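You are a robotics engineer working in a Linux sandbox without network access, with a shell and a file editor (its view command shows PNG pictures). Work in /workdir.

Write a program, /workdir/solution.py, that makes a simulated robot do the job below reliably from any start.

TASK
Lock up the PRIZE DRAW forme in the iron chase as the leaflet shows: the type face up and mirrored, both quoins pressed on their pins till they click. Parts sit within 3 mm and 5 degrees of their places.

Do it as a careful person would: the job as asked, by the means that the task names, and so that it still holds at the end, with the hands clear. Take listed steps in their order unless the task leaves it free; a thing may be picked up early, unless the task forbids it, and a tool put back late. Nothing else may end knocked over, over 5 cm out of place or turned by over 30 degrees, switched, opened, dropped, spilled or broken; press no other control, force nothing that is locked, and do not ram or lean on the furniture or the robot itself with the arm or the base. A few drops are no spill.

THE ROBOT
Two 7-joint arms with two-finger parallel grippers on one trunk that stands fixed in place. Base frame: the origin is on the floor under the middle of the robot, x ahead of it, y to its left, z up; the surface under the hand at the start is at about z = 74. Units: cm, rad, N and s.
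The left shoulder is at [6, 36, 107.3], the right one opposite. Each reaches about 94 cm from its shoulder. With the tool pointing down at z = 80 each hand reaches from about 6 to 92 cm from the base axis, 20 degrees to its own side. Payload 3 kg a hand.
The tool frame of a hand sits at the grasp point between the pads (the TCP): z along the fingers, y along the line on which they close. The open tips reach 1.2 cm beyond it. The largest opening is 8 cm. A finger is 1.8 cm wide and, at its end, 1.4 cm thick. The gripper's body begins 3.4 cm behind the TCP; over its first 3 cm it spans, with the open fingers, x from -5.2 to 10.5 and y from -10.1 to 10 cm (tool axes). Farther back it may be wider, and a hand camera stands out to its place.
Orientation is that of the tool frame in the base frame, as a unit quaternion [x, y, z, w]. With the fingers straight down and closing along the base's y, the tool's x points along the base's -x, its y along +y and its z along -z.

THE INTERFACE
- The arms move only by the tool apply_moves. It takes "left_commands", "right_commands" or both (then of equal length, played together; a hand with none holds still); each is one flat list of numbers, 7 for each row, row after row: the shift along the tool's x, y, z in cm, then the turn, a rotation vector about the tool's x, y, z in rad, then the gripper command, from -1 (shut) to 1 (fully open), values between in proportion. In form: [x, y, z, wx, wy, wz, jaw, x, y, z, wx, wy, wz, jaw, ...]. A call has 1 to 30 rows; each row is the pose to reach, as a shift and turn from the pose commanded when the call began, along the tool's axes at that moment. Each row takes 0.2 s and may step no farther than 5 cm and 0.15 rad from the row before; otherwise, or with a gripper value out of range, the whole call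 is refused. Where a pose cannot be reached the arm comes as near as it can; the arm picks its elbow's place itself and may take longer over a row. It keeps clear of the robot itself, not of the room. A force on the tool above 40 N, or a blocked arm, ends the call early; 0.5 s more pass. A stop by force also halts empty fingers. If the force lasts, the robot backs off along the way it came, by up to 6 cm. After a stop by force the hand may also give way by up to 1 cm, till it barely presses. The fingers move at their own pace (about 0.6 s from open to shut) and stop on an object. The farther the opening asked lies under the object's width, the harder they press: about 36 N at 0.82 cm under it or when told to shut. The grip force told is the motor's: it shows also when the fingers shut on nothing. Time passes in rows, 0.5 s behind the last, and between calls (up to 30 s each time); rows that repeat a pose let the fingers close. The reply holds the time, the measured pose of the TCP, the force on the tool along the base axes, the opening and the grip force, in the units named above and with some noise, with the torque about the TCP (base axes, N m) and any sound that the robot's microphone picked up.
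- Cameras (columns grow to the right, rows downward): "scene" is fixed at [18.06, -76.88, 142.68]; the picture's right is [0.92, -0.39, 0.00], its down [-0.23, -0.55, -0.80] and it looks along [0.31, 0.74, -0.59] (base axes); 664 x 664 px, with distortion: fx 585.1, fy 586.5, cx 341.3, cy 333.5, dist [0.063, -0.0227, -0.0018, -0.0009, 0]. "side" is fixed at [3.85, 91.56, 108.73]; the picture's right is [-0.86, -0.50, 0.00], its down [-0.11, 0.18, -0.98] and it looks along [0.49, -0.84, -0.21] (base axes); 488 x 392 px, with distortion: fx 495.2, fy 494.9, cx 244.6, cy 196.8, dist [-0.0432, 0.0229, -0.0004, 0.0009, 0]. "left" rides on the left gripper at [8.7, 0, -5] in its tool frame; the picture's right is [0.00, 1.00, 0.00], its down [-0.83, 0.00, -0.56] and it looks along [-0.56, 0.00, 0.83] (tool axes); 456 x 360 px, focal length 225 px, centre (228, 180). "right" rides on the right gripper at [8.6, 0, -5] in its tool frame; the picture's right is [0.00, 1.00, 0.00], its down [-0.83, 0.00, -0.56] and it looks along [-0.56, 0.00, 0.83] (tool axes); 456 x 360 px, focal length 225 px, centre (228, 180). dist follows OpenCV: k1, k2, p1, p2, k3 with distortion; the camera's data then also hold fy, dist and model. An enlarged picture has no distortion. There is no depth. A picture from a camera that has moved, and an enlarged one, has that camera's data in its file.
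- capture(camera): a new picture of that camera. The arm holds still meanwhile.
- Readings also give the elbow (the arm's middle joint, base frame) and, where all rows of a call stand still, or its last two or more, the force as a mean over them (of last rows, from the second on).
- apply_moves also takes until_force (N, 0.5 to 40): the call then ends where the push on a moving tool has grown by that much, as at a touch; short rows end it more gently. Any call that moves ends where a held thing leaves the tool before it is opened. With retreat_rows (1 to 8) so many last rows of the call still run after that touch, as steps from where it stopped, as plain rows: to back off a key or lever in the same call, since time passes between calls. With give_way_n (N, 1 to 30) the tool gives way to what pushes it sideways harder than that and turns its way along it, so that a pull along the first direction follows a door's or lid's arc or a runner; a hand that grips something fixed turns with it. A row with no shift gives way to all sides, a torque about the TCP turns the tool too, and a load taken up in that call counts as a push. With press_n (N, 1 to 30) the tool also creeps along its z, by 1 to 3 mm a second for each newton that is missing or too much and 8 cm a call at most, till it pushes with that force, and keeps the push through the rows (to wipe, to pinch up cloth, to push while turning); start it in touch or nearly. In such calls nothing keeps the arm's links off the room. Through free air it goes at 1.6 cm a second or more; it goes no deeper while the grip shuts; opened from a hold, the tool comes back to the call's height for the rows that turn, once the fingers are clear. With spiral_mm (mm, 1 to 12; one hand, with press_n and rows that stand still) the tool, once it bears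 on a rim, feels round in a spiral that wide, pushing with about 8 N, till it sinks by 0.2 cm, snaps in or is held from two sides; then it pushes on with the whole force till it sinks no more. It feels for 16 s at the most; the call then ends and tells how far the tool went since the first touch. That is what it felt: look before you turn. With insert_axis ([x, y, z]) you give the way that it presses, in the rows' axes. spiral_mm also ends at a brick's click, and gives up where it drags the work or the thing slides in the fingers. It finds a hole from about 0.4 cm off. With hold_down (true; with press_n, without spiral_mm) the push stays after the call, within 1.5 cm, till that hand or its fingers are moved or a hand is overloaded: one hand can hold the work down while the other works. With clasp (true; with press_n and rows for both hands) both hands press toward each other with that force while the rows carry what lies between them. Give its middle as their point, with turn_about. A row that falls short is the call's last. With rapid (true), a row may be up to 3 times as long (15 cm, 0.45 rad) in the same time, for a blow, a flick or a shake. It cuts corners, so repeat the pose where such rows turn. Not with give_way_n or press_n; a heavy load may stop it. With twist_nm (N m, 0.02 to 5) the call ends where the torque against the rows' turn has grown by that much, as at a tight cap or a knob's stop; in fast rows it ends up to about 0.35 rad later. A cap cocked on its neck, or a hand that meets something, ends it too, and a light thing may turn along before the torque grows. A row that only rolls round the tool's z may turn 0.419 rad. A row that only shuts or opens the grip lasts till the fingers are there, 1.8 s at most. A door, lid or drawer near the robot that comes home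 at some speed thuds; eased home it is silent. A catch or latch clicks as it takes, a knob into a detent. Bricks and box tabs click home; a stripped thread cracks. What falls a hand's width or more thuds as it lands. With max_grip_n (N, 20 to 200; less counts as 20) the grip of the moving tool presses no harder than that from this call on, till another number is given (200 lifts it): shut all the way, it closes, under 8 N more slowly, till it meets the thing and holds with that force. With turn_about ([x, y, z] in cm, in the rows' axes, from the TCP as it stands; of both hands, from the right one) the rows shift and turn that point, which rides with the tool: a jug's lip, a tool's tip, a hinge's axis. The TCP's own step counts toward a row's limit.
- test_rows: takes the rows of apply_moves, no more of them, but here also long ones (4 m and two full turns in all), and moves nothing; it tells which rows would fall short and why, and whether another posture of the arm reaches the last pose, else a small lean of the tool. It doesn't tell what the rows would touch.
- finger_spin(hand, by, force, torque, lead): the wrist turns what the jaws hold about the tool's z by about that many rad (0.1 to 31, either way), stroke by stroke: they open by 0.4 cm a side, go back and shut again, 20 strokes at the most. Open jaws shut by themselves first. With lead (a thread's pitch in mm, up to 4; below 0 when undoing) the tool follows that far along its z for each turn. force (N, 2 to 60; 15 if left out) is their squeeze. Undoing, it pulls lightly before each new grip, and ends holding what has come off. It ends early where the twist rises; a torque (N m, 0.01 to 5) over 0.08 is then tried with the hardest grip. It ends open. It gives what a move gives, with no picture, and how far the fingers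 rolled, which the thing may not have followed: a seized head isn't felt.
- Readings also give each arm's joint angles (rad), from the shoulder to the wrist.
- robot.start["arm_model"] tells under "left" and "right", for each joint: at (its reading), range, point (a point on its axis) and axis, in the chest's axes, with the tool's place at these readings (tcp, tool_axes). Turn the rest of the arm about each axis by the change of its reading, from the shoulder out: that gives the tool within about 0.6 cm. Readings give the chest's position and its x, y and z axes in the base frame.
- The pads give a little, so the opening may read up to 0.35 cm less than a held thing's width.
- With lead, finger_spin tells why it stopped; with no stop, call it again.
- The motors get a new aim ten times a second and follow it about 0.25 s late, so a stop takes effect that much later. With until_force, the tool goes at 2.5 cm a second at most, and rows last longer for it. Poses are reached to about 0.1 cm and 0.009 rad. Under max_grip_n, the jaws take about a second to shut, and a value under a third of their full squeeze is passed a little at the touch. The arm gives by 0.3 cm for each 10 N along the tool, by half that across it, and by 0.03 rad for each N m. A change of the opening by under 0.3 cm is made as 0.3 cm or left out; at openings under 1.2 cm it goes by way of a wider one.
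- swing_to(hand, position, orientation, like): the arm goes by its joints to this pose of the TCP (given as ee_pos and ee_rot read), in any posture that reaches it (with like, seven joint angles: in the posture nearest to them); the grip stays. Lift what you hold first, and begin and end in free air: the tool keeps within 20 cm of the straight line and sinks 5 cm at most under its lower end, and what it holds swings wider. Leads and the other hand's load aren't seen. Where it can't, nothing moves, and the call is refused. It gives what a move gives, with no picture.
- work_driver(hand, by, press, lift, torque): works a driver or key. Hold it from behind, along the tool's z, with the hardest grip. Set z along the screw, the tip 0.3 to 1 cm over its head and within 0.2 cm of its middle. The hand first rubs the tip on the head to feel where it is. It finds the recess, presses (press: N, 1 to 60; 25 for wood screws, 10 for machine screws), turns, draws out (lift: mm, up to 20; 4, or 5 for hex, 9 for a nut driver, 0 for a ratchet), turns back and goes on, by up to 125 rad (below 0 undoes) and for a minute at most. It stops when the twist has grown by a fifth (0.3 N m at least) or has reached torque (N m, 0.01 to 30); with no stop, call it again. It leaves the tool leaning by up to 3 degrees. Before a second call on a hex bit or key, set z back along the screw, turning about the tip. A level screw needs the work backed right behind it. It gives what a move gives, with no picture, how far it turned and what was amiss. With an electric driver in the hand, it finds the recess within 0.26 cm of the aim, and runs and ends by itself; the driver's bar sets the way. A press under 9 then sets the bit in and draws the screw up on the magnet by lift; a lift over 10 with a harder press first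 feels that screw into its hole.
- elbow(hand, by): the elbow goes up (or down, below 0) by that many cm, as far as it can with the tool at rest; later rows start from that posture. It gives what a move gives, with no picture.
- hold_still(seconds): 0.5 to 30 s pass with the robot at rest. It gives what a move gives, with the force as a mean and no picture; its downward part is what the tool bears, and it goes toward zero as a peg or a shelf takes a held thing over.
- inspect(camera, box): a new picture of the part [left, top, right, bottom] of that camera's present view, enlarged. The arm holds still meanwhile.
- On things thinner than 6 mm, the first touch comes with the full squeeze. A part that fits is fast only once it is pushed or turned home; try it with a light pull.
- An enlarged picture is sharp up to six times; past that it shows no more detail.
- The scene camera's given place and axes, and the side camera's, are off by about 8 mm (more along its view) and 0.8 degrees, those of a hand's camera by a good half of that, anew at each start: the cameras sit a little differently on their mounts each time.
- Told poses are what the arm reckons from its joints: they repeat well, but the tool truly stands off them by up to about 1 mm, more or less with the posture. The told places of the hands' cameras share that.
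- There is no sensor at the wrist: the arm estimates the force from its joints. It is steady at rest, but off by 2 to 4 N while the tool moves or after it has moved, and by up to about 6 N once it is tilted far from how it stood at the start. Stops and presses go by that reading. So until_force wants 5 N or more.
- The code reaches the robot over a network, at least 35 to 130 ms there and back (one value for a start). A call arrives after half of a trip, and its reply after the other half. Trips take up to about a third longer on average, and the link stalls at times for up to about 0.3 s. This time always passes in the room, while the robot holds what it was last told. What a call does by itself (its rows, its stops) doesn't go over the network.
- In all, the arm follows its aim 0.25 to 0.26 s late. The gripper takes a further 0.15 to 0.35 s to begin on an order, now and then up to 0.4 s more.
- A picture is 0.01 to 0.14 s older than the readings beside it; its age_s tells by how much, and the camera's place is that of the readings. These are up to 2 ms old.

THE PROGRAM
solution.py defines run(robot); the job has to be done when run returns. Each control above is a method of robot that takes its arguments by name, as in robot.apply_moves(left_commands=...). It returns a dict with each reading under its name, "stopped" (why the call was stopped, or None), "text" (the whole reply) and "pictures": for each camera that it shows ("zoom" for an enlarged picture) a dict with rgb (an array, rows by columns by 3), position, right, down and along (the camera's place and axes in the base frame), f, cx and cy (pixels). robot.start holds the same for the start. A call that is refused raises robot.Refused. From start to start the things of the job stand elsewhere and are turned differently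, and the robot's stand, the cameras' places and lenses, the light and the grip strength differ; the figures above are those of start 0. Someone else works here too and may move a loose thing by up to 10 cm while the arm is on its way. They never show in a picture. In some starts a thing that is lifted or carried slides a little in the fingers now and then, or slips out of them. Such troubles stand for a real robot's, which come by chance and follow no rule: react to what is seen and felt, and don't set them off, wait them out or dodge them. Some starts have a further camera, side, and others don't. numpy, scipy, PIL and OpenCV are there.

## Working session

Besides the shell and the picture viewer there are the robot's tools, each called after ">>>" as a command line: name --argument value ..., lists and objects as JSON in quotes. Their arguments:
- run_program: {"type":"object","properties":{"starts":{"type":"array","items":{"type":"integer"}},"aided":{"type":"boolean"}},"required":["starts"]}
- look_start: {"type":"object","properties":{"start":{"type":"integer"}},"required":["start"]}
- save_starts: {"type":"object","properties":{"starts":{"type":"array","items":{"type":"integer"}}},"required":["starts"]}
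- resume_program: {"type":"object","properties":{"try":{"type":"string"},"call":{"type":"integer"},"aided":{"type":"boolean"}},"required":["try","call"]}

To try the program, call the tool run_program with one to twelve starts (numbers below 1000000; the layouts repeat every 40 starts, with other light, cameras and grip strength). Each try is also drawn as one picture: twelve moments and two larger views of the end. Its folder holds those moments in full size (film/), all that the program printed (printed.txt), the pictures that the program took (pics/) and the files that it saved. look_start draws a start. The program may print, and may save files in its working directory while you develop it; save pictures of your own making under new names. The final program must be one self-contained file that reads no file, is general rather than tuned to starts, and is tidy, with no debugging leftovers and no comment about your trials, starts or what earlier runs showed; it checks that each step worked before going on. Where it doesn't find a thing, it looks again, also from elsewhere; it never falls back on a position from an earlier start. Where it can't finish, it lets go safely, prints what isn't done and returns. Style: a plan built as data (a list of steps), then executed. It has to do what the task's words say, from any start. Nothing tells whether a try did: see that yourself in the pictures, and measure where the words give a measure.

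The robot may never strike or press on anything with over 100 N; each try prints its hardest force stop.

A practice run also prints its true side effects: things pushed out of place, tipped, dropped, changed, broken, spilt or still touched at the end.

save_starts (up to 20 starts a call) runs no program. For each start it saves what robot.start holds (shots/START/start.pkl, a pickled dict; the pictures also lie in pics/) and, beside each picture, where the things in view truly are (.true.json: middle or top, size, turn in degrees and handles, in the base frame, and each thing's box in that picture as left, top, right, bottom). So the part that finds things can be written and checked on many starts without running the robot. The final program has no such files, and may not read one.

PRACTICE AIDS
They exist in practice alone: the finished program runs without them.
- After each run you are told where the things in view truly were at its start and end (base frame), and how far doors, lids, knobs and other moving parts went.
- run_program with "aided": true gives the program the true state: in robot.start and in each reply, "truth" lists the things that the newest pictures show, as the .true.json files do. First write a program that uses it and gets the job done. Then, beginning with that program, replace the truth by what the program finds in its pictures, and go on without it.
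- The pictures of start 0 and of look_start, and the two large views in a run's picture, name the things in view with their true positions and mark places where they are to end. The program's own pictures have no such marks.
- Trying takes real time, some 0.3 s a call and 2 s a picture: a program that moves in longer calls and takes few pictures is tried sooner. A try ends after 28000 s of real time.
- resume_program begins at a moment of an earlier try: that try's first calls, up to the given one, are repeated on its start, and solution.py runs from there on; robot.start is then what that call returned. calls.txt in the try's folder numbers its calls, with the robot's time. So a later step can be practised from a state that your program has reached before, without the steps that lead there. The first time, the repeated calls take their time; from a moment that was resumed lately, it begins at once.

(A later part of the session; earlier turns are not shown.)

```bash
cd /workdir && cat src/p4_hand.py src/p5_look.py
```

```text
# ---------------------------------------------------------------- the hands

class Setback(Exception):
    """A move or a check did not turn out as planned."""


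DOWN = turn(PI * Y)
WIDE_OPEN, FINGER_WIDTH, FINGER_THICKNESS, PAD_GIVE = 8.0, 1.8, 1.38, 0.055
TIP, WRIST = 1.2, -20.7  # along the tool's z
UPPER_ARM, FOREARM = 32.7, 39.3
BODY_POINTS = np.vstack([carry(box.pose, skin(box.half, step)) for step, box in (
    (1.0, block(np.eye(4), (-2.1, -10.2, -3.4), (2.1, 10.2, -6.5))),
    (1.6, block(np.eye(4), (-3.1, -10.3, -6.5), (3.1, 10.3, -10.0))),
    (1.2, block(np.eye(4), (-5.2, -1.9, -3.9), (-2.7, 1.9, -8.0))),
    (1.2, block(np.eye(4), (6.7, -1.4, -3.3), (10.7, 1.4, -7.2))),
    (4.0, block(np.eye(4), (-8.0, -8.0, -10.0), (8.0, 8.0, -28.0))))])


@functools.cache
def finger_points(opening):
    return np.vstack([carry(box.pose, skin(box.half, 0.47)) for box in finger_solids(np.eye(4), opening)])


def clearance(points, boxes):
    return min([box.distance(points).min() for box in boxes], default=np.inf)


def width_in(grip, shape):
    return 2 * shape.half[np.argmax(abs(grip[1, :3]))]


def pointing(place, yaw, lean=0 * X):
    """The pose of a tool that points down, turned by a yaw and then leaned by a level rotation vector."""
    return shift(place) @ turn(lean) @ turn(yaw * Z) @ DOWN


class Hand:
    """One arm with its gripper and camera. 'aim' is the pose last commanded, 'pose' the one last measured."""

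    def __init__(self, robot, name):
        self.robot, self.name = robot, name
        self.side = 1 if name == 'left' else -1
        self.clicks, self.is_stuck = 0, False
        self.read(robot.start)
        self.aim, self.jaws = self.pose, WIDE_OPEN
        model, self.lens = robot.start['arm_model'][name], robot.start['pictures'][name]
        self.first_pose, self.first_joints = self.pose, self.joints
        self.pivots = robot.start['chest position'] + np.array(model['point']) @ robot.start['chest axes']
        self.axes, self.shoulder = np.array(model['axis']) @ robot.start['chest axes'], self.pivots[1]
        self.roll_middle, self.roll_play = self.side * np.mean(model['range'][6]), np.ptp(model['range'][6]) / 2
        self.camera = inverse(self.pose) @ camera_pose(self.lens)
        self.mount, self.tint = np.eye(4), None
        self.load = self.grip = None
        self.rest = pointing(self.shoulder + [36, 12 * self.side, 0], -0.8 * self.side)
        self.aside = shift(13 * X) @ self.rest  # there the upper arm stands upright and can turn in place

    def read(self, reply):
        self.reply = reply
        self.pose = shift(reply[self.name + '_ee_pos'])
        self.pose[:3, :3] = Rotation.from_quat(reply[self.name + '_ee_rot']).as_matrix()
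        self.opening, self.joints = reply[self.name + '_width'], np.array(reply[self.name + '_joint angles'])
        self.clicks += any(sound in str(reply.get('heard')) for sound in ('snap', 'click'))

    def strain(self, pose):
        """0 where the arm reaches the pose with ease, 1 near the end of its reach or of its wrist's range.

        A loaded hand may go a little farther, so that what was planned stays possible if the part sits a bit off.
        """
        shoulder = carry(inverse(pose), self.shoulder) - WRIST * Z
        stretch = math.hypot(shoulder[2], length(shoulder[:2]) - 8.8)
        elbow = 0.55 * shoulder + pose[2, :3] * math.sqrt(max(0.0, 36 ** 2 - (stretch / 2) ** 2))
        roll = abs(wrap(heading(elbow) - self.roll_middle))
        forearm = math.acos(min(1.0, (stretch + (FOREARM ** 2 - UPPER_ARM ** 2) / stretch) / (2 * FOREARM)))
        bend = math.acos(-shoulder[2] / stretch) - forearm
        strain = max((stretch - 63) / 7, (30 - stretch) / 7, (roll - self.roll_play + 0.55) / 0.3,
                     0.75 * ramp(bend, 0.25, -0.25))
        return strain * (0.88 if self.load else 1.0)

    def course(self, start, end, pace=4.5):
        """The poses of the rows from one pose to another, turning the way round that the wrist allows."""
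        ends = []
        for pose in (start, end):
            lean = unit(np.cross(-Z, pose[:3, 2])) * math.acos(min(1.0, -pose[2, 2]))
            middle = heading(where(pose) - self.shoulder) + self.roll_middle
            ends.append(np.r_[where(pose), middle + wrap(heading(-(turn(-lean) @ pose)[:3, 0]) - middle), lean])
        change = ends[1] - ends[0]
        rows = math.ceil(max(length(change[:3]) / pace, length(change[3:]) / min(0.125, pace / 6), 0.1))
        return [pointing(row[:3], row[3], row[4:]) for row in np.linspace(*ends, rows + 1)[1:]]

    def move(self, *goals, pace=4.5, opening=None, pause=0, **options):
        """Go through the goals. Tells whether a touch ended the move."""
        self.jaws = self.jaws if opening is None else min(opening, WIDE_OPEN)
        poses = [pose for start, end in zip((self.aim, *goals), goals) for pose in self.course(start, end, pace)]
        poses += poses[-1:] * pause
        for rows in np.array_split(np.array(poses), math.ceil(len(poses) / 22)):
            steps = [np.r_[where(step), turn_between(np.eye(4), step), self.jaws / 4 - 1]
                     for step in inverse(self.aim) @ rows]
            lag = where(self.aim) - where(self.pose)
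            self.read(self.robot.apply_moves(**{self.name + '_commands': np.round(steps, 5).ravel().tolist()},
                                             **options))
            stopped = self.reply['stopped'] or ''
            if 'as was asked' in stopped:
                self.aim = nearest_on([self.aim, *rows], where(self.pose))
                return True
            if stopped or 'out of reach' in self.reply['text']:
                self.aim, self.is_stuck = self.pose, not stopped
                raise Setback(stopped or 'a pose was out of reach')
            self.aim = moved_to(rows[-1], where(self.pose) + lag) if 'press_n' in options else rows[-1]
        return False

    def creep(self, *goals, pace=0.5):
        """Go slowly and stop at a touch. Gives how far short of the last goal that was."""
        self.move(*goals, pace=pace, until_force=8)
        return length(where(goals[-1]) - where(self.aim))

    def descend(self, *goals, pace=0.5):
        """Creep from rest in free air. Touches leave the commanded pose in some doubt; here the readings amend it."""
        self.aim = between(self.aim, self.pose, 0.5)
        return self.creep(*goals, pace=pace)

    def set_jaws(self, opening):
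        self.move(self.aim, opening=opening)

    def shuts_on(self, width):
        """Shut the jaws. Tells whether they met a thing of that width; if not, they open again."""
        before = self.jaws
        self.set_jaws(0)
        print('   width', self.opening - width)  # DEBUG
        if -0.4 < self.opening - width < 0.25:
            return True
        self.set_jaws(before)
        return False

    def hold(self, part, grip):
        """Note what the shut jaws hold. The width between them tells which way round a bar is."""
        shape = part.shape
        rolls = [grip @ turn(k * PI / 2 * (shape.half == shape.half.max())) for k in range(1 + shape.is_bar)]
        self.grip = min(rolls, key=lambda roll: abs(width_in(roll, shape) - PAD_GIVE - self.opening))
        self.load, part.is_gauged = part, shape.is_bar

    def raise_elbow(self):
        """The elbow wanders sideways as the hand goes about; left so, it would wind the shoulder up to a stop."""
        arm = unit(carry(self.pose, WRIST * Z) - self.shoulder)
        hinge = unit(np.cross(arm, self.reply[self.name + '_elbow'] - self.shoulder))
        if hinge @ unit(np.cross(arm, Z)) < math.cos(0.4):
            with contextlib.suppress(self.robot.Refused):
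                self.read(self.robot.elbow(hand=self.name, by=20))

    @property
    def is_parked(self):
        return length(where(self.aim) - where(self.rest)) < 1

    @property
    def is_wound_up(self):
        return self.is_stuck or abs(self.joints[2]) > (2.2 if self.load else 1.5)

    @property
    def aloft(self):
        """The pose after a lift from the shoulder alone, which needs no play in the other joints."""
        arm = where(self.aim) - self.shoulder
        return turned(self.aim, max(0.0, math.asin(-unit(arm)[2]) - 0.1) * unit(np.cross(arm, Z)), self.shoulder)

    def pose_at(self, joints):
        pose = self.first_pose
        for angle, axis, pivot in reversed(list(zip(joints - self.first_joints, self.axes, self.pivots))):
            pose = turned(pose, angle * axis, pivot)
        return pose

    def right_wrist(self):
        """A wrist that has turned over comes right again when the tool circles the forearm the way back."""
        *arm, twist, _, roll = self.joints
        if abs(twist) > PI / 2:
            self.move(*[self.pose_at([*arm, twist - by, 0.7, np.clip(roll + by, -3.0, 1.5)])
                        for by in np.linspace(0.1, 1, 10) * twist])

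    def swing_aside(self):
        """Swing back to the posture of the start. This needs free air all round."""
        self.raise_elbow()
        self.read(self.robot.swing_to(hand=self.name, position=where(self.aside).tolist(),
                                      orientation=Rotation.from_matrix(self.aside[:3, :3]).as_quat().tolist(),
                                      like=self.first_joints.tolist()))
        self.aim, self.is_stuck = self.pose if self.reply['stopped'] else self.aside, False

    def points(self, pose):
        """Points all over the hand and what it holds."""
        load = [carry(self.grip, self.load.shape.skin)] if self.load else []
        return carry(pose, np.vstack([BODY_POINTS, finger_points(round(self.jaws, 1)), *load]))

    def view(self, point=None, span=None):
        """A picture that reaches at least 'span' to all sides of the point, or the camera's whole field."""
        size = np.array(self.lens['rgb'].shape[1::-1])
        middle, half = size / 2, size / 2
        if point is not None:
            local = carry(inverse(self.pose @ self.camera @ self.mount), point)
            half = half * np.clip(span * length(local) / local[2] ** 2 * self.lens['f'] / half[1], 1 / 6, 1)
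            middle = np.clip(local[:2] / local[2] * self.lens['f'] + middle, half, size - half)
        box = np.rint(np.r_[middle - half, middle + half]).astype(int).tolist()
        picture = self.robot.inspect(camera=self.name, box=box)['pictures']['zoom']
        return View(picture, camera_pose(picture) @ inverse(self.camera), self.opening, self.mount, self.tint)


def nearest_on(poses, point):
    """The pose on the line through the poses that is nearest to the point."""
    found = []
    for start, end in zip(poses, poses[1:]):
        way = where(end) - where(start)
        share = np.clip((point - where(start)) @ way / (way @ way + 1e-9), 0, 1)
        found.append(between(start, end, share))
    return min(found, key=lambda pose: length(where(pose) - point))


# ---------------------------------------------------------------- getting about and looking

TABLE_HEIGHT = 74.0
GAZE = 0.45  # the angle between the tool's z and a line of sight that passes well clear of the fingers


class Surveyor:
    """Moves the hands about over the bench and keeps what is known of it up to date."""

    def __init__(self, robot):
        self.robot = robot
        self.hands = [Hand(robot, 'right'), Hand(robot, 'left')]
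        self.hand = None
        self.bench = Bench()
        self.barren = []

    def use(self, hand):
        """Give the bench to this hand; the other one waits at its own side."""
        if not self.other(hand).is_parked:
            self.park(self.other(hand))
        self.hand = hand
        return hand

    def other(self, hand):
        return self.hands[hand is self.hands[0]]

    def park(self, hand):
        self.travel(hand, hand.rest)

    def travel(self, hand, goal, opening=None):
        if hand.is_wound_up:
            self.unwind(hand)
        hand.raise_elbow()
        hand.move(*self.route(hand, goal), opening=opening)

    def unwind(self, hand):
        """Take an arm whose joints are running out of range as far up and aside as it goes, and untwist it there."""
        print('   unwind', hand.name, hand.joints)  # DEBUG
        with contextlib.suppress(Setback):
            hand.raise_elbow()
            if hand.is_stuck:
                hand.move(*self.route(hand, hand.aloft))
                if self.other(hand).is_parked:
                    hand.right_wrist()
        with contextlib.suppress(Setback):
            hand.move(*self.route(hand, hand.aside))
        with contextlib.suppress(self.robot.Refused):
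            hand.swing_aside()
        print('   ->', hand.joints)  # DEBUG

    def route(self, hand, goal):
        """The stops on the lowest way to the goal that keeps the hand and its load clear."""
        other = self.other(hand)
        solids = self.bench.solids() + ([Box(other.pose @ other.grip, other.load.shape.half)] if other.load else [])
        margin = min(1.6, *[clearance(hand.points(pose), solids) - 0.1 for pose in (hand.aim, goal)])
        for up, back in ((0, 0), (3, 0), (7, 0), (4, 7), (12, 6), (8, 15), (20, 12)):
            height = max(hand.aim[2, 3], goal[2, 3], min(hand.aim[2, 3], goal[2, 3]) + up)
            stops = [moved_to(pose, [pose[0, 3] - back, pose[1, 3], height]) for pose in (hand.aim, goal) if up]
            route = [hand.aim, *stops, goal]
            poses = [pose for start, end in zip(route, route[1:]) for pose in hand.course(start, end, 2.0)]
            if all(clearance(hand.points(pose), solids) > margin for pose in poses):
                return route[1:]
        raise Setback('no clear way for the hand')

    def look(self, point, span, distance=22.0, lean=0.1, yaws=None, hands=None):
        """A view of the point's surroundings from this distance, so far off the vertical; None if out of reach."""
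        solids, stances = self.bench.solids(), []
        for hand in hands or self.hands:
            for yaw in np.arange(16) * PI / 8 if yaws is None else yaws:
                pose = shift(point) @ turn(yaw * Z) @ turn((GAZE - lean) * Y) @ DOWN
                pose = pose @ shift(-where(hand.camera) - distance * turn(-GAZE * Y)[:3, 2])
                if hand.strain(pose) < 1 and clearance(hand.points(pose), solids) > 2.5:
                    cost = len(hand.course(hand.aim, pose)) + 12 * hand.strain(pose) + 60 * (hand is not self.hand)
                    stances.append((cost, hand, pose))
        for _, hand, pose in sorted(stances, key=FIRST)[:3]:
            with contextlib.suppress(Setback):
                self.travel(self.use(hand), pose, WIDE_OPEN)
                return hand.view(point, span)
        return self.look(point, span, distance, lean + 0.2, None, hands) if yaws is None and lean < 0.8 else None

    def look_round(self, point, span, distance, lean, sides, hand):
        """Views of the point from several sides, one after the other."""
        first = heading(-self.hand.aim[:3, 0])
        for yaws in np.linspace(0, 2 * PI, 5 * sides, endpoint=False).reshape(sides, 5):
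            view = self.look(point, span, distance, lean, first + yaws[:3] - yaws[1] + yaws[0], [hand])
            if view:
                yield view

    def find_chase(self):
        turns = [turn(Z * (angle - PI / 2)) for angle in np.arange(-0.5, 0.51, 0.035)]
        for x, y in ((57, 6), (67, 6), (55, -10), (50, 20)):
            centre = np.array([x, y, TABLE_HEIGHT + STONE_THICKNESS + FLOOR_THICKNESS])
            if view := self.look(centre, 40, 40, 0.2):
                score, self.bench.chase = find(CHASE, [view], centre, turns, 16, (1, 1, 1, 1e-4, 1e-4, 0.3))
                if score > LIKELY:
                    return
        raise Setback('the chase is nowhere to be seen')

    def calibrate(self, hand):
        """Find how the hand's camera sits, and its colour cast."""
        inward = (hand.shoulder - where(self.bench.chase)) * [1, 1, 0]
        nearer = max(0.0, length(inward) - 68)
        point = where(self.bench.chase) + nearer * unit(inward)
        for distance, lean in ((24, 0.3), (28, 0.15), (22, 0.45)):
            pairs = [(hand.view(where(hand.pose), 4.0), view)
                     for view in self.look_round(point, 14 + nearer, distance, lean, 5, hand)]
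            if len(pairs) > 2:
                mount, chase, agree = find_mount(*map(list, zip(*pairs)), self.bench.chase)
                if agree:
                    floor = carry(chase, 0.6 * skin(INNER + 0.01, 3))
                    colours = np.vstack([view.sample(view.project(floor)[None])[0] for _, view in pairs])
                    hand.mount, hand.tint, self.bench.chase = mount, np.median(tones(colours), 0)[1:], chase
                    return
        raise Setback(f'the {hand.name} camera gives no steady view of the chase')

    def survey(self, frame):
        """Close and wide views of the whole stone, beginning at the side of the hand that is out."""
        close, wide = [], []
        for number, x in enumerate(np.array([-38, -19, 0, 19, 38]) * self.hand.side - 2):
            for y in (-8, 12)[::(-1) ** number]:
                view = self.look(carry(frame, [x, y, 1]), 14, 33, 0.0, hands=[self.hands[int(x < 0)]])
                if view:
                    close.append(view)
                    wide += [self.hand.view()] if y > 0 else []
        return close, wide

    def take_stock(self):
        """Find the chase, the stone, the leaflet and the parts."""
        bench = self.bench
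        self.use(self.hands[1])
        self.find_chase()
        for hand in self.hands[::-1]:
            self.calibrate(self.use(hand))
        close, wide = self.survey(bench.chase)
        turns = [turned(bench.chase, angle * Z) for angle in np.arange(-0.42, 0.43, 0.035)]
        on_stone, bench.stone = find(STONE, wide, where(bench.chase) - FLOOR_THICKNESS * Z, turns, 10, FLAT)
        on_paper, bench.leaflet = find(LEAFLET, wide, carry(bench.stone, [0, 22, -STONE_THICKNESS]),
                                       turns @ turn(LEAFLET_SLOPE * X), 18, FLAT)
        print('scores', on_stone, on_paper)  # DEBUG
        if min(on_stone, on_paper) < LIKELY / 2:
            raise Setback('the stone or the leaflet is nowhere to be seen')
        self.identify(close + wide, bench.places())

    def examine(self, point, span):
        """Find out from close by what lies at the point."""
        hand = min(self.hands, key=lambda hand: length(hand.shoulder - point) + 8 * hand.is_parked)
        views = list(self.look_round(point, span, 14 + span, 0.7, 4, self.use(hand)))
        if len(views) < 3:
            views += filter(None, [self.look(point, span, hands=[hand])])
        if not self.bench.recognise(views, point):
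            self.barren.append(point)

    def identify(self, views, places, least=0.1, enough=SURE):
        """Account for the missing parts near these places. What does not score enough is examined from close by."""
        def promise(part):
            return part.credit / (1 + sum(length(where(part.pose) - point) < 2.5 for point in self.barren))

        examined = []
        for part in sorted(self.bench.discover(views, places, enough), key=promise, reverse=True):
            point = where(part.pose)
            if part.kind in self.bench.missing() and self.bench.has_room_for(part) and part.score > least and len(examined) < 8:
                if all(length(point - other) > 2.5 for other in examined):
                    examined.append(point)
                    self.examine(point, part.shape.radius + 2.5)

    def hunt(self, point):
        """Look for what is missing: round the point where it was seen last, then all over the bench."""
        bench = self.bench
        view = point is not None and self.look(np.r_[point[:2], bench.stone[2, 3] + 1], 15, 30, 0.0)
        if view:
            views = [view, self.hand.view()]
            for part in [part for part in bench.loose if length((where(part.pose) - point)[:2]) < 15]:
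                if not bench.is_there(part, views):
                    bench.loose.remove(part)
            self.identify(views, [place for place in bench.places() if length((place - point)[:2]) < 15], 0.22, 1)
        if bench.missing():
            self.identify(sum(self.survey(bench.stone), []), bench.places())
```

```bash
cd /workdir && cat src/p6_plan.py
```

```text
# ---------------------------------------------------------------- the plan

@dataclass(eq=False)
class Step:
    """A part and the place of its middle in the chase. A quoin has a thrust: the way in which it locks the forme."""
    kind: str
    place: np.ndarray
    thrust: np.ndarray = None

    @property
    def on_pin(self):
        return self.thrust is not None

    @property
    def spans_chase(self):
        return SHAPES[self.kind].half[0] > INNER[0] - 1


def line(left, head, *kinds):
    """Steps that set the parts side by side from a left edge on, with their upper edges at 'head'."""
    for kind in kinds:
        half = SHAPES[kind].half
        yield Step(kind, np.array([left, head, 0]) + half * [1, -1, 1])
        left += 2 * half[0]


def quoin(kind, pin, thrust):
    return Step(kind, pin + QUOIN_HEIGHT / 2 * Z, thrust)


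TYPE_LEFT = -INNER[0] + 2 * SHAPES['short bar'].half[0]
TYPE_HEAD = INNER[1] - 2 * SHAPES['long bar'].half[1]
MEASURE, LEADING, _ = 2 * SHAPES['reglet'].half

# Left and right are as seen from the foot of the chase, so the lines read from right to left.
PLAN = [
    *line(-INNER[0], INNER[1], 'long bar'),
    *line(-INNER[0], TYPE_HEAD, 'short bar'),
    *line(TYPE_LEFT, TYPE_HEAD, 'star', *reversed('PRIZE')),
    *line(TYPE_LEFT, TYPE_HEAD - BODY, 'reglet'),
    *line(TYPE_LEFT, TYPE_HEAD - BODY - LEADING, 'quad', *reversed('DRAW')),
    *line(TYPE_LEFT + MEASURE, TYPE_HEAD, 'short bar'),
    *line(-INNER[0], TYPE_HEAD - 2 * BODY - LEADING, 'long bar'),
    quoin('long quoin', FOOT_PIN, thrust=Y),
    quoin('short quoin', SIDE_PIN, thrust=-X),
]


# ---------------------------------------------------------------- choosing how to take, set down and push

HOVER, LIFT = 6.0, 4.2  # how far the empty hand stops short of a part, and how high a part is carried
RELEASE = 0.4  # how much wider than a part the jaws open to let go
LEAD = 0.35  # a part comes down this far from its neighbours and is then slid up to them
FLOAT = 0.18  # the least height at which a part is let go
OVERSHOOT = 0.16
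PACK = Y - X  # all is packed toward the head and the left


def cheapest(options, work_out):
    """Options are (least cost, arguments); work_out gives (further cost, result) or None. Gives the best of those."""
    best = None
    for cost, *arguments in sorted(options, key=FIRST):
        if best and cost >= best[0]:
            break
        found = work_out(*arguments)
        if found and (not best or cost + found[0] < best[0]):
            best = cost + found[0], found[1]
    return best


def lean_of(tool):
    return math.acos(np.clip(-tool[2, 2], -1, 1))


def manner(hand, grip):
    """The same for grips that differ only a little."""
    return hand, lie(grip), *np.rint(where(grip))


def lie(pose):
    """The same for poses that are turned nearly alike."""
    return tuple(np.rint(pose[:3, :3]).flat)


def sole_height(pose, shape):
    return carry(pose, CORNERS * shape.half)[:, 2].min()


def room_among(solids, tool, opening):
    """The fingers' distance from the solids; below zero also where the hand's body comes too near."""
    room = clearance(carry(tool, finger_points(round(opening, 1))), near(solids, where(tool), opening / 2 + 4))
    return room if room < 0.1 or clearance(carry(tool, BODY_POINTS), solids) > 0.4 else -1.0


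@functools.cache
def grips(shape, *up):
    """(cost, the part's pose in the tool's frame) for the ways to take a shape from the side 'up'."""
    found, up = [], np.array(up)
    for closing in np.vstack([np.eye(3), -np.eye(3)]):
        if closing @ up or abs(closing) @ shape.half > 3:
            continue
        frame, along = np.eye(4), np.cross(up, closing)
        frame[:3, :3] = np.c_[along, closing, -up]
        reach, top = abs(along) @ shape.half, abs(up) @ shape.half
        offsets = {reach - 0.45, max(0.0, reach - 0.95), *(np.arange(5) * reach / 5 * (reach > 3))}
        offsets |= {-offset for offset in offsets}
        pitches = (0, -0.2, 0.2, -0.38, 0.38, 0.6, 0.75)
        for offset, depth, pitch in itertools.product(offsets, (1.2, 0.95, 0.7), pitches):
            tool = shift(offset * along + (top - depth) * up) @ frame @ turn(pitch * Y) @ shift(-TIP * Z)
            rest = reach - abs(offset)
            cost = abs(offset) / reach + 0.5 * (rest < 0.9) + 2 * (rest > 7.5) + 6 * (1.3 - depth) ** 2
            found.append((cost, inverse(tool)))
    return found


class Landing:
    """The ways to bring a part down at its place in the chase, or short of it where it can be pushed there."""

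    def __init__(self, planner, part, step):
        self.planner, self.part, self.step, self.chase = planner, part, step, planner.bench.chase
        self.solids = near(planner.bench.solids(part), carry(self.chase, step.place), part.shape.radius + 5)
        self.lead, self.shorts, self.known = 0 * X, [(0.0, 0 * X)], {}
        self.leeway = 0.06 * any(hand.load for hand in planner.hands)  # a part never sits just as it was meant to
        if not step.on_pin:
            self.lead, gaps = -LEAD * PACK, (0, 0.55, 1.0, 1.6, 1.8, 2.1)
            self.shorts = list(filter(None, [self.rate(x * X - y * Y) for x in gaps for y in gaps]))

    def rate(self, short):
        """(cost, short) if the part has room so far short of its place; at best a finger has room behind it."""
        step = self.step
        body = step.place + short + self.lead * [not step.spans_chase, 1, 1] + FLOAT * Z + self.part.shape.skin
        behind = body + (FINGER_WIDTH + 0.05 - LEAD) * np.sign(short) + PIN_HEIGHT * Z
        if clearance(carry(self.chase, body), self.solids) < (-0.05 if step.spans_chase else 0.12):
            return None
        is_cramped = clearance(carry(self.chase, behind), self.solids) < -0.05
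        return 0.5 * (abs(short) + (short != 0)).sum() + 4 * is_cramped, short

    def __call__(self, hand, grip):
        """(cost, the tool's poses) for the part held like this, or None."""
        options, width = [], width_in(grip, self.part.shape)
        for hold in (twin @ inverse(grip) for twin in self.part.shape.twins):
            tool = self.chase @ shift(self.step.place) @ hold
            if lean_of(tool) < 0.7 and hand.strain(tool) < 1 and not (self.step.on_pin and width > QUOIN_WIDTH):
                detour = length(turn_between(hand.aim, tool)) if hand.load else 0.0
                cost = 4 * lean_of(tool) + 2 * hand.strain(tool) + 0.25 * detour
                options += [(cost + toll, hold, width, short) for toll, short in self.shorts]
        return cheapest(options, self.recall)

    def recall(self, hold, width, short):
        key = (*hold.round(3).flat, *short)
            self.known[key] = self.course(hold, width, short)

    def course(self, hold, width, short):
        """The part goes as deep as the fingers allow, and drops the rest of the way when it is let go."""
        step, place, drop = self.step, self.step.place + short, FLOAT
        pad = np.array([-0.1, -0.1, 0.15] if step.on_pin else [0.17, 0.17, 0.15]) - self.leeway * (X + Y)
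        for at, opening in ((place + self.lead, width), (place, width + RELEASE)):
            tool = self.chase @ shift(at) @ hold
            under = [box.grown(pad) for box in near(self.solids, where(tool), opening / 2 + 4)]
            drop = max(drop, -height_over(carry(tool, finger_points(round(opening, 1))), under))
        entry = shift(place + self.lead + drop * Z)
        end = shift(place - self.lead / LEAD * OVERSHOOT * (short == 0) + drop * Z)
        if drop > (PIN_HEIGHT - 0.25 if step.on_pin else 1.05) + self.leeway:
            return None
        poses = self.wedging(drop) if step.on_pin else self.dipping(entry, end, hold, drop) if step.spans_chase else [entry, end]
        if poses and self.planner.room(self.chase @ shift(place + drop * Z) @ hold, width, self.part) > 0.1 - self.leeway:
            return 4 * drop ** 2, [self.chase @ pose @ hold for pose in poses]
        return None

    def dipping(self, entry, end, hold, drop):
        """A bar as long as the chase: its left end dips in first and finds the wall."""
        reach, low, end = self.part.shape.half[0], min(drop, 0.45), shift(-0.07 * X) @ end
        rest, tilt = (drop - low) / (reach + hold[0, 3]), (WALL_HEIGHT + 0.45 - low) / (2 * reach)
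        return rest < tilt and [shift((low - drop) * Z) @ turned(pose, -angle * Y, where(pose) - reach * X)
                                for pose, angle in ((entry, tilt), (end, tilt), (end, rest))]

    def wedging(self, drop):
        """A quoin: tilted, its lowest edge enters the narrow slot and drives the forme tight; upright, it sinks."""
        place, thrust = self.step.place, self.step.thrust
        edge = place * [1, 1, 0] + QUOIN_WIDTH / 2 * thrust
        stations = (-0.3, 1.3, 0.22), (0.22, 1.3, 0.22), (0.22, 1.15, 0), (0, 1.0, 0), (0, drop, 0)
        return [shift(ahead * thrust + height * Z) @ turned(shift(place), tilt * np.cross(Z, thrust), edge)
                for ahead, height, tilt in stations]


@dataclass(eq=False)
class Grasp:
    hand: Hand
    part: Part
    grip: np.ndarray
    tool: np.ndarray
    opening: float


class Planner:
    """Works out moves that keep the fingers and the hand's body clear of all that is on the bench.

    What has been tried in the present step costs more the next time, so that no failure is repeated for ever.
    """

    def __init__(self, bench, hands):
        self.bench, self.hands = bench, hands
        self.tried = Counter()

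    def room(self, tool, opening, but=None):
        return room_among(near(self.bench.solids(but), where(tool), 24), tool, opening)

    def approach(self, hand, part, grip):
        """(cost, grasp). The tool may stand a little askew to the part: the jaws then draw the part square."""
        def work_out(play, skew):
            tool, opening = tip @ turn(skew * X) @ shift(-TIP / 2 * Z), width_in(grip, part.shape) + play
            if room_among(solids, tool, opening) > 0.13 + 0.08 * play and hand.strain(tool) < 1:
                return 0, Grasp(hand, part, grip, tool, opening)
            return None

        tip = part.pose @ inverse(grip) @ shift(TIP / 2 * Z)
        solids = near(self.bench.solids(), where(tip), 24)
        return cheapest([(1 / play - 1 / 1.7 + 5 * abs(skew), play, skew)
                         for play in (1.7, 1.1, 0.7, 0.45) for skew in (0, -0.26, 0.26, -0.42, 0.42)], work_out)

    def grasp(self, part, purpose):
        """(cost, grasp) for the best grasp that serves the purpose, which gives (cost, way) for a hand and a grip."""
        def work_out(hand, grip):
            taken = self.approach(hand, part, grip)
            served = taken and purpose(hand, grip)
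            return served and (taken[0] + served[0], taken[1])

        options = []
        for cost, grip in grips(part.shape, *np.rint(upper_axis(part.pose) @ part.pose[:3, :3])):
            tool = part.pose @ inverse(grip)
            options += [(cost + 2 * lean_of(tool) + 2 * hand.strain(tool) + self.tried[manner(hand, grip)], hand, grip)
                        for hand in self.hands if lean_of(tool) < 1.1 and hand.strain(tool) < 2]
        return cheapest(options, work_out)

    def grasps(self, part, step):
        """(cost, grasp) or None for each way to the chase: straight, by a spot on the stone, after being turned over."""
        landing = Landing(self, part, step)
        yield self.grasp(part, landing) if part.is_face_up else None
        if part.shape.is_bar and not part.is_face_up:
            yield None
            yield self.grasp(part, functools.partial(self.handover, landing))
        else:
            yield self.grasp(part, functools.partial(self.laying, part, self.stages(part, step)))
        is_face_down = part.pose[2, 2] < -0.7 and not part.is_face_up
        attitudes = [turn(PI / 2 * axis) for axis in (X, -X, Y, -Y)] if is_face_down else [levelled(part.pose)]
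        for attitude in sorted(attitudes, key=lambda attitude: -sole_height(attitude, part.shape)):
            spots = self.spots(part, moved_to(attitude, 0 * X))[:120]
            yield self.grasp(part, functools.partial(self.laying, part, spots))

    def spots(self, part, attitude):
        """Free and level places on the stone where the part could lie that way up; the roomy and near ones first."""
        stone, slab, solids, found = self.bench.stone, self.bench.slab(), self.bench.solids(part), []
        corners = CORNERS * (part.shape.half + 0.6)
        for x, y in itertools.product(range(-33, 34, 3), range(-12, 13, 3)):
            place = carry(stone, [x, y, 0])
            around = near(solids, place, part.shape.radius + 9)
            floor = -height_over(place[None], around)
            if floor > FLOOR_THICKNESS + 0.2 or length((place - where(part.pose))[:2]) < 2:
                continue
            things = [box for box in around if box.top(where(box.pose)) > place[2] + floor + 0.2]
            for yaw in np.arange(8) * PI / 4:
                pose = shift(place + (floor - sole_height(attitude, part.shape)) * Z) @ turn(yaw * Z) @ attitude
                room = clearance(carry(pose, part.shape.skin), things)
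                if room > 1.2 and np.isfinite(slab.top(carry(pose, corners))).all():
                    way = length(place - where(part.pose)) + abs(x)
                    found.append((12 / min(room, 9) + 0.03 * way + 2 * self.tried[lie(pose)], pose))
        return [pose for _, pose in sorted(found, key=FIRST)]

    def stages(self, part, step):
        """The spots from which a hand could take the part into the chase."""
        def work_out(hand, grip):
            landed = landing(hand, grip)
            return landed and (landed[0], (hand, inverse(grip), width_in(grip, part.shape) + 1.7))

        landing = Landing(self, part, step)
        onward = [found[1] for hand in self.hands
                  if (found := cheapest([(cost, hand, grip) for cost, grip in grips(part.shape, *Z)], work_out))]
        good = (pose for pose in self.spots(part, np.eye(4))
                if any(hand.strain(pose @ hold) < 0.7 and self.room(pose @ hold, opening, part) > 0.3
                       for hand, hold, opening in onward))
        return list(itertools.islice(good, 120))

    def laying(self, part, spots, hand, grip):
        """(cost, the tool's pose) to let the part go over one of the spots. It may tip over the last bit by itself."""
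        def work_out(twin, short):
            rest = moved_to(spots[0], 0 * X)
            held = turned(rest @ twin, short * unit(np.cross((rest @ twin @ inverse(grip))[:3, 2], -Z)))
            floor = sole_height(rest, part.shape)
            tool = shift((floor - sole_height(held, part.shape) + FLOAT) * Z) @ held @ inverse(grip)
            if carry(tool, BODY_POINTS)[:, 2].min() > floor + 0.45 and carry(tool, fingers)[:, 2].min() > floor + 0.25:
                for pose in spots @ inverse(rest) @ tool:
                    if hand.strain(pose) < 0.8 and self.room(pose, opening, part) > 0.2:
                        return 0, pose
            return None

        opening = width_in(grip, part.shape) + 3 * RELEASE
        fingers = finger_points(round(opening, 1))
        leans = [(lean_of(spot @ twin @ inverse(grip)), twin) for spot in spots[:1] for twin in part.shape.twins]
        return cheapest([(2 * lean + 5 * short, twin, short) for lean, twin in leans
                         for short in (0, 0.2, 0.35, 0.45, 0.55) if 0 <= lean - short < 0.9], work_out)

    def handover(self, landing, giver, grip):
        """(cost, (the giver's pose, the taker's grip)) to pass a bar to the other hand, which takes its other sides.

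        The bar lies from left to right before the chest; one hand leans forward by 45 degrees and the other back.
        """
        taker, shape = self.hands[giver is self.hands[0]], landing.part.shape
        middle = (giver.shoulder + taker.shoulder) / 2 * [1, 1, 0] + [44, 5 * giver.side, self.bench.stone[2, 3] + 16]
        tools = [pointing(middle, -giver.side * PI / 2, lean * Y) for lean in (-PI / 4, PI / 4)]

        def work_out(tool, hold):
            landed = landing(taker, hold)
            return landed[0] if landed else 8, (tool, hold)

        options = []
        for cost, hold in grips(shape, *Z) + grips(shape, *-Z) if abs(grip[1, 2]) > 0.9 else ():
            facing = grip @ inverse(hold)
            if facing[0, 0] < -0.99 and facing[0, 3] < -9:
                options += [(cost + 2 * strain, tool, hold) for tool in tools if lean_of(tool @ facing) < 1
                            and (strain := max(giver.strain(tool), taker.strain(tool @ facing))) < 1]
        return cheapest(options, work_out)

    def effort(self, hand, tool):
        return 2 * hand.strain(tool) + 0.02 * len(hand.course(hand.aim, tool)) + hand.is_parked

    def push(self, part, step, way):
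        """(hand, opening, start, end) to push the part up to its neighbours in this direction of the chase."""
        chase, half, across = self.bench.chase, part.shape.half, abs(np.cross(Z, way))
        face = (step.place - way * half) * [1, 1, 0]
        outline, breadth = carry(inverse(chase), part.skin) - face, across @ half
        lags = [(outline[outline @ across * side > 0.5 * breadth] @ -way).max(initial=0) for side in (-1, 1)]
        hindmost = 0.6 * (lags[1] - lags[0]) / max(0.4, *lags)

        def work_out(hand, opening, tool, behind):
            start, end = (chase @ shift(by * way) @ tool for by in (-behind, OVERSHOOT))
            room = min(self.room(start, opening), 0.1 + self.room(chase @ shift(-0.3 * way) @ tool, opening, part))
            return (0.3 / min(room, 0.35) - 0.85, (hand, opening, start, end)) if room > 0.12 else None

        options = []
        for quarter, opening, side, height, gap in itertools.product(
                range(4), (0, 3.2), (0, -0.5, 0.5, -1.7, 1.7, -4, 4, -8, 8), (0.4, 1.05, 1.5), (0.4, 0.25, 0.15)):
            tool = pointing(0 * X, quarter * PI / 2)
            is_flat = abs(tool[:3, 1] @ way) > 0.5
            astray = abs(side / breadth - hindmost)
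            if abs(side) < 0.7 * breadth and astray < 0.6 and height < 2 * half[2] - 0.5 and (is_flat or not opening):
                reach = opening / 2 + FINGER_THICKNESS if is_flat else FINGER_WIDTH / 2
                tool = moved_to(tool, face + side * across - reach * way + (height + TIP) * Z)
                behind = gap + (outline[abs(outline @ across - side) < 1.7] @ -way).max(initial=0)
                options += [(4 * astray + 0.3 * (height + opening) + self.effort(hand, chase @ tool),
                             hand, opening, tool, behind) for hand in self.hands if hand.strain(chase @ tool) < 1]
        found = cheapest(options, work_out)
        return found and found[1]

    def touch(self, part, stroke=0 * X):
        """(hand, pose) that puts the shut fingers on top of the part, with room to go on by the stroke."""
        def work_out(hand, tool):
            room = min(self.room(shift(share * stroke) @ tool, 0, part) for share in (0, 0.5, 1))
            return (0, (hand, tool)) if room > 0.1 else None

        options = []
        ahead, yaw = unit(stroke), heading(part.pose[:3, np.argmax(part.shape.half)])
        for back, aside, quarter, pitch in itertools.product((0, 0.5, 1.0), (0, 0.5, -0.5), range(4), (0, 0.35, -0.35)):
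            point = where(part.pose) - back * ahead + aside * np.cross(Z, ahead)
            tool = pointing(point, yaw + quarter * PI / 2) @ turn(pitch * Y)
            tool = shift(-height_over(carry(tool, finger_points(0)), [part.box, self.bench.table()]) * Z) @ tool
            cost = 2 * back + 5 * abs(aside) + 5 * abs(pitch)
            options += [(cost + self.effort(hand, tool), hand, tool) for hand in self.hands
                        if max(hand.strain(tool), hand.strain(shift(stroke) @ tool)) < 1]
        found = cheapest(options, work_out)
        return found and found[1]

    def way_out(self, part):
        """The stroke over the bench that gives a hemmed-in part the most room."""
        floor = sole_height(part.pose, part.shape)
        waist = part.skin[part.skin[:, 2] > floor + 0.3]
        things = [box for box in self.bench.solids(part) if box.top(where(box.pose)) > floor + 0.3]

        def gain(stroke):
            rooms = [min(3.0, clearance(waist + share * stroke, things)) for share in (0.3, 0.6, 1)]
            place = where(part.pose) + stroke
            too_far = max(0.0, min(length((place - hand.shoulder)[:2]) for hand in self.hands) - 76)
            return sum(rooms) - too_far - 0.05 * length(place - where(self.bench.chase))

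        strokes = [size * bearing(angle) for angle in np.arange(16) * PI / 8 for size in (0.3, 0.6, 1, 1.7, 2.6)]
        table = self.bench.table().grown([-0.6, -0.6, 0])
        return max((stroke for stroke in strokes if np.isfinite(table.top(where(part.pose) + stroke))), key=gain)
```

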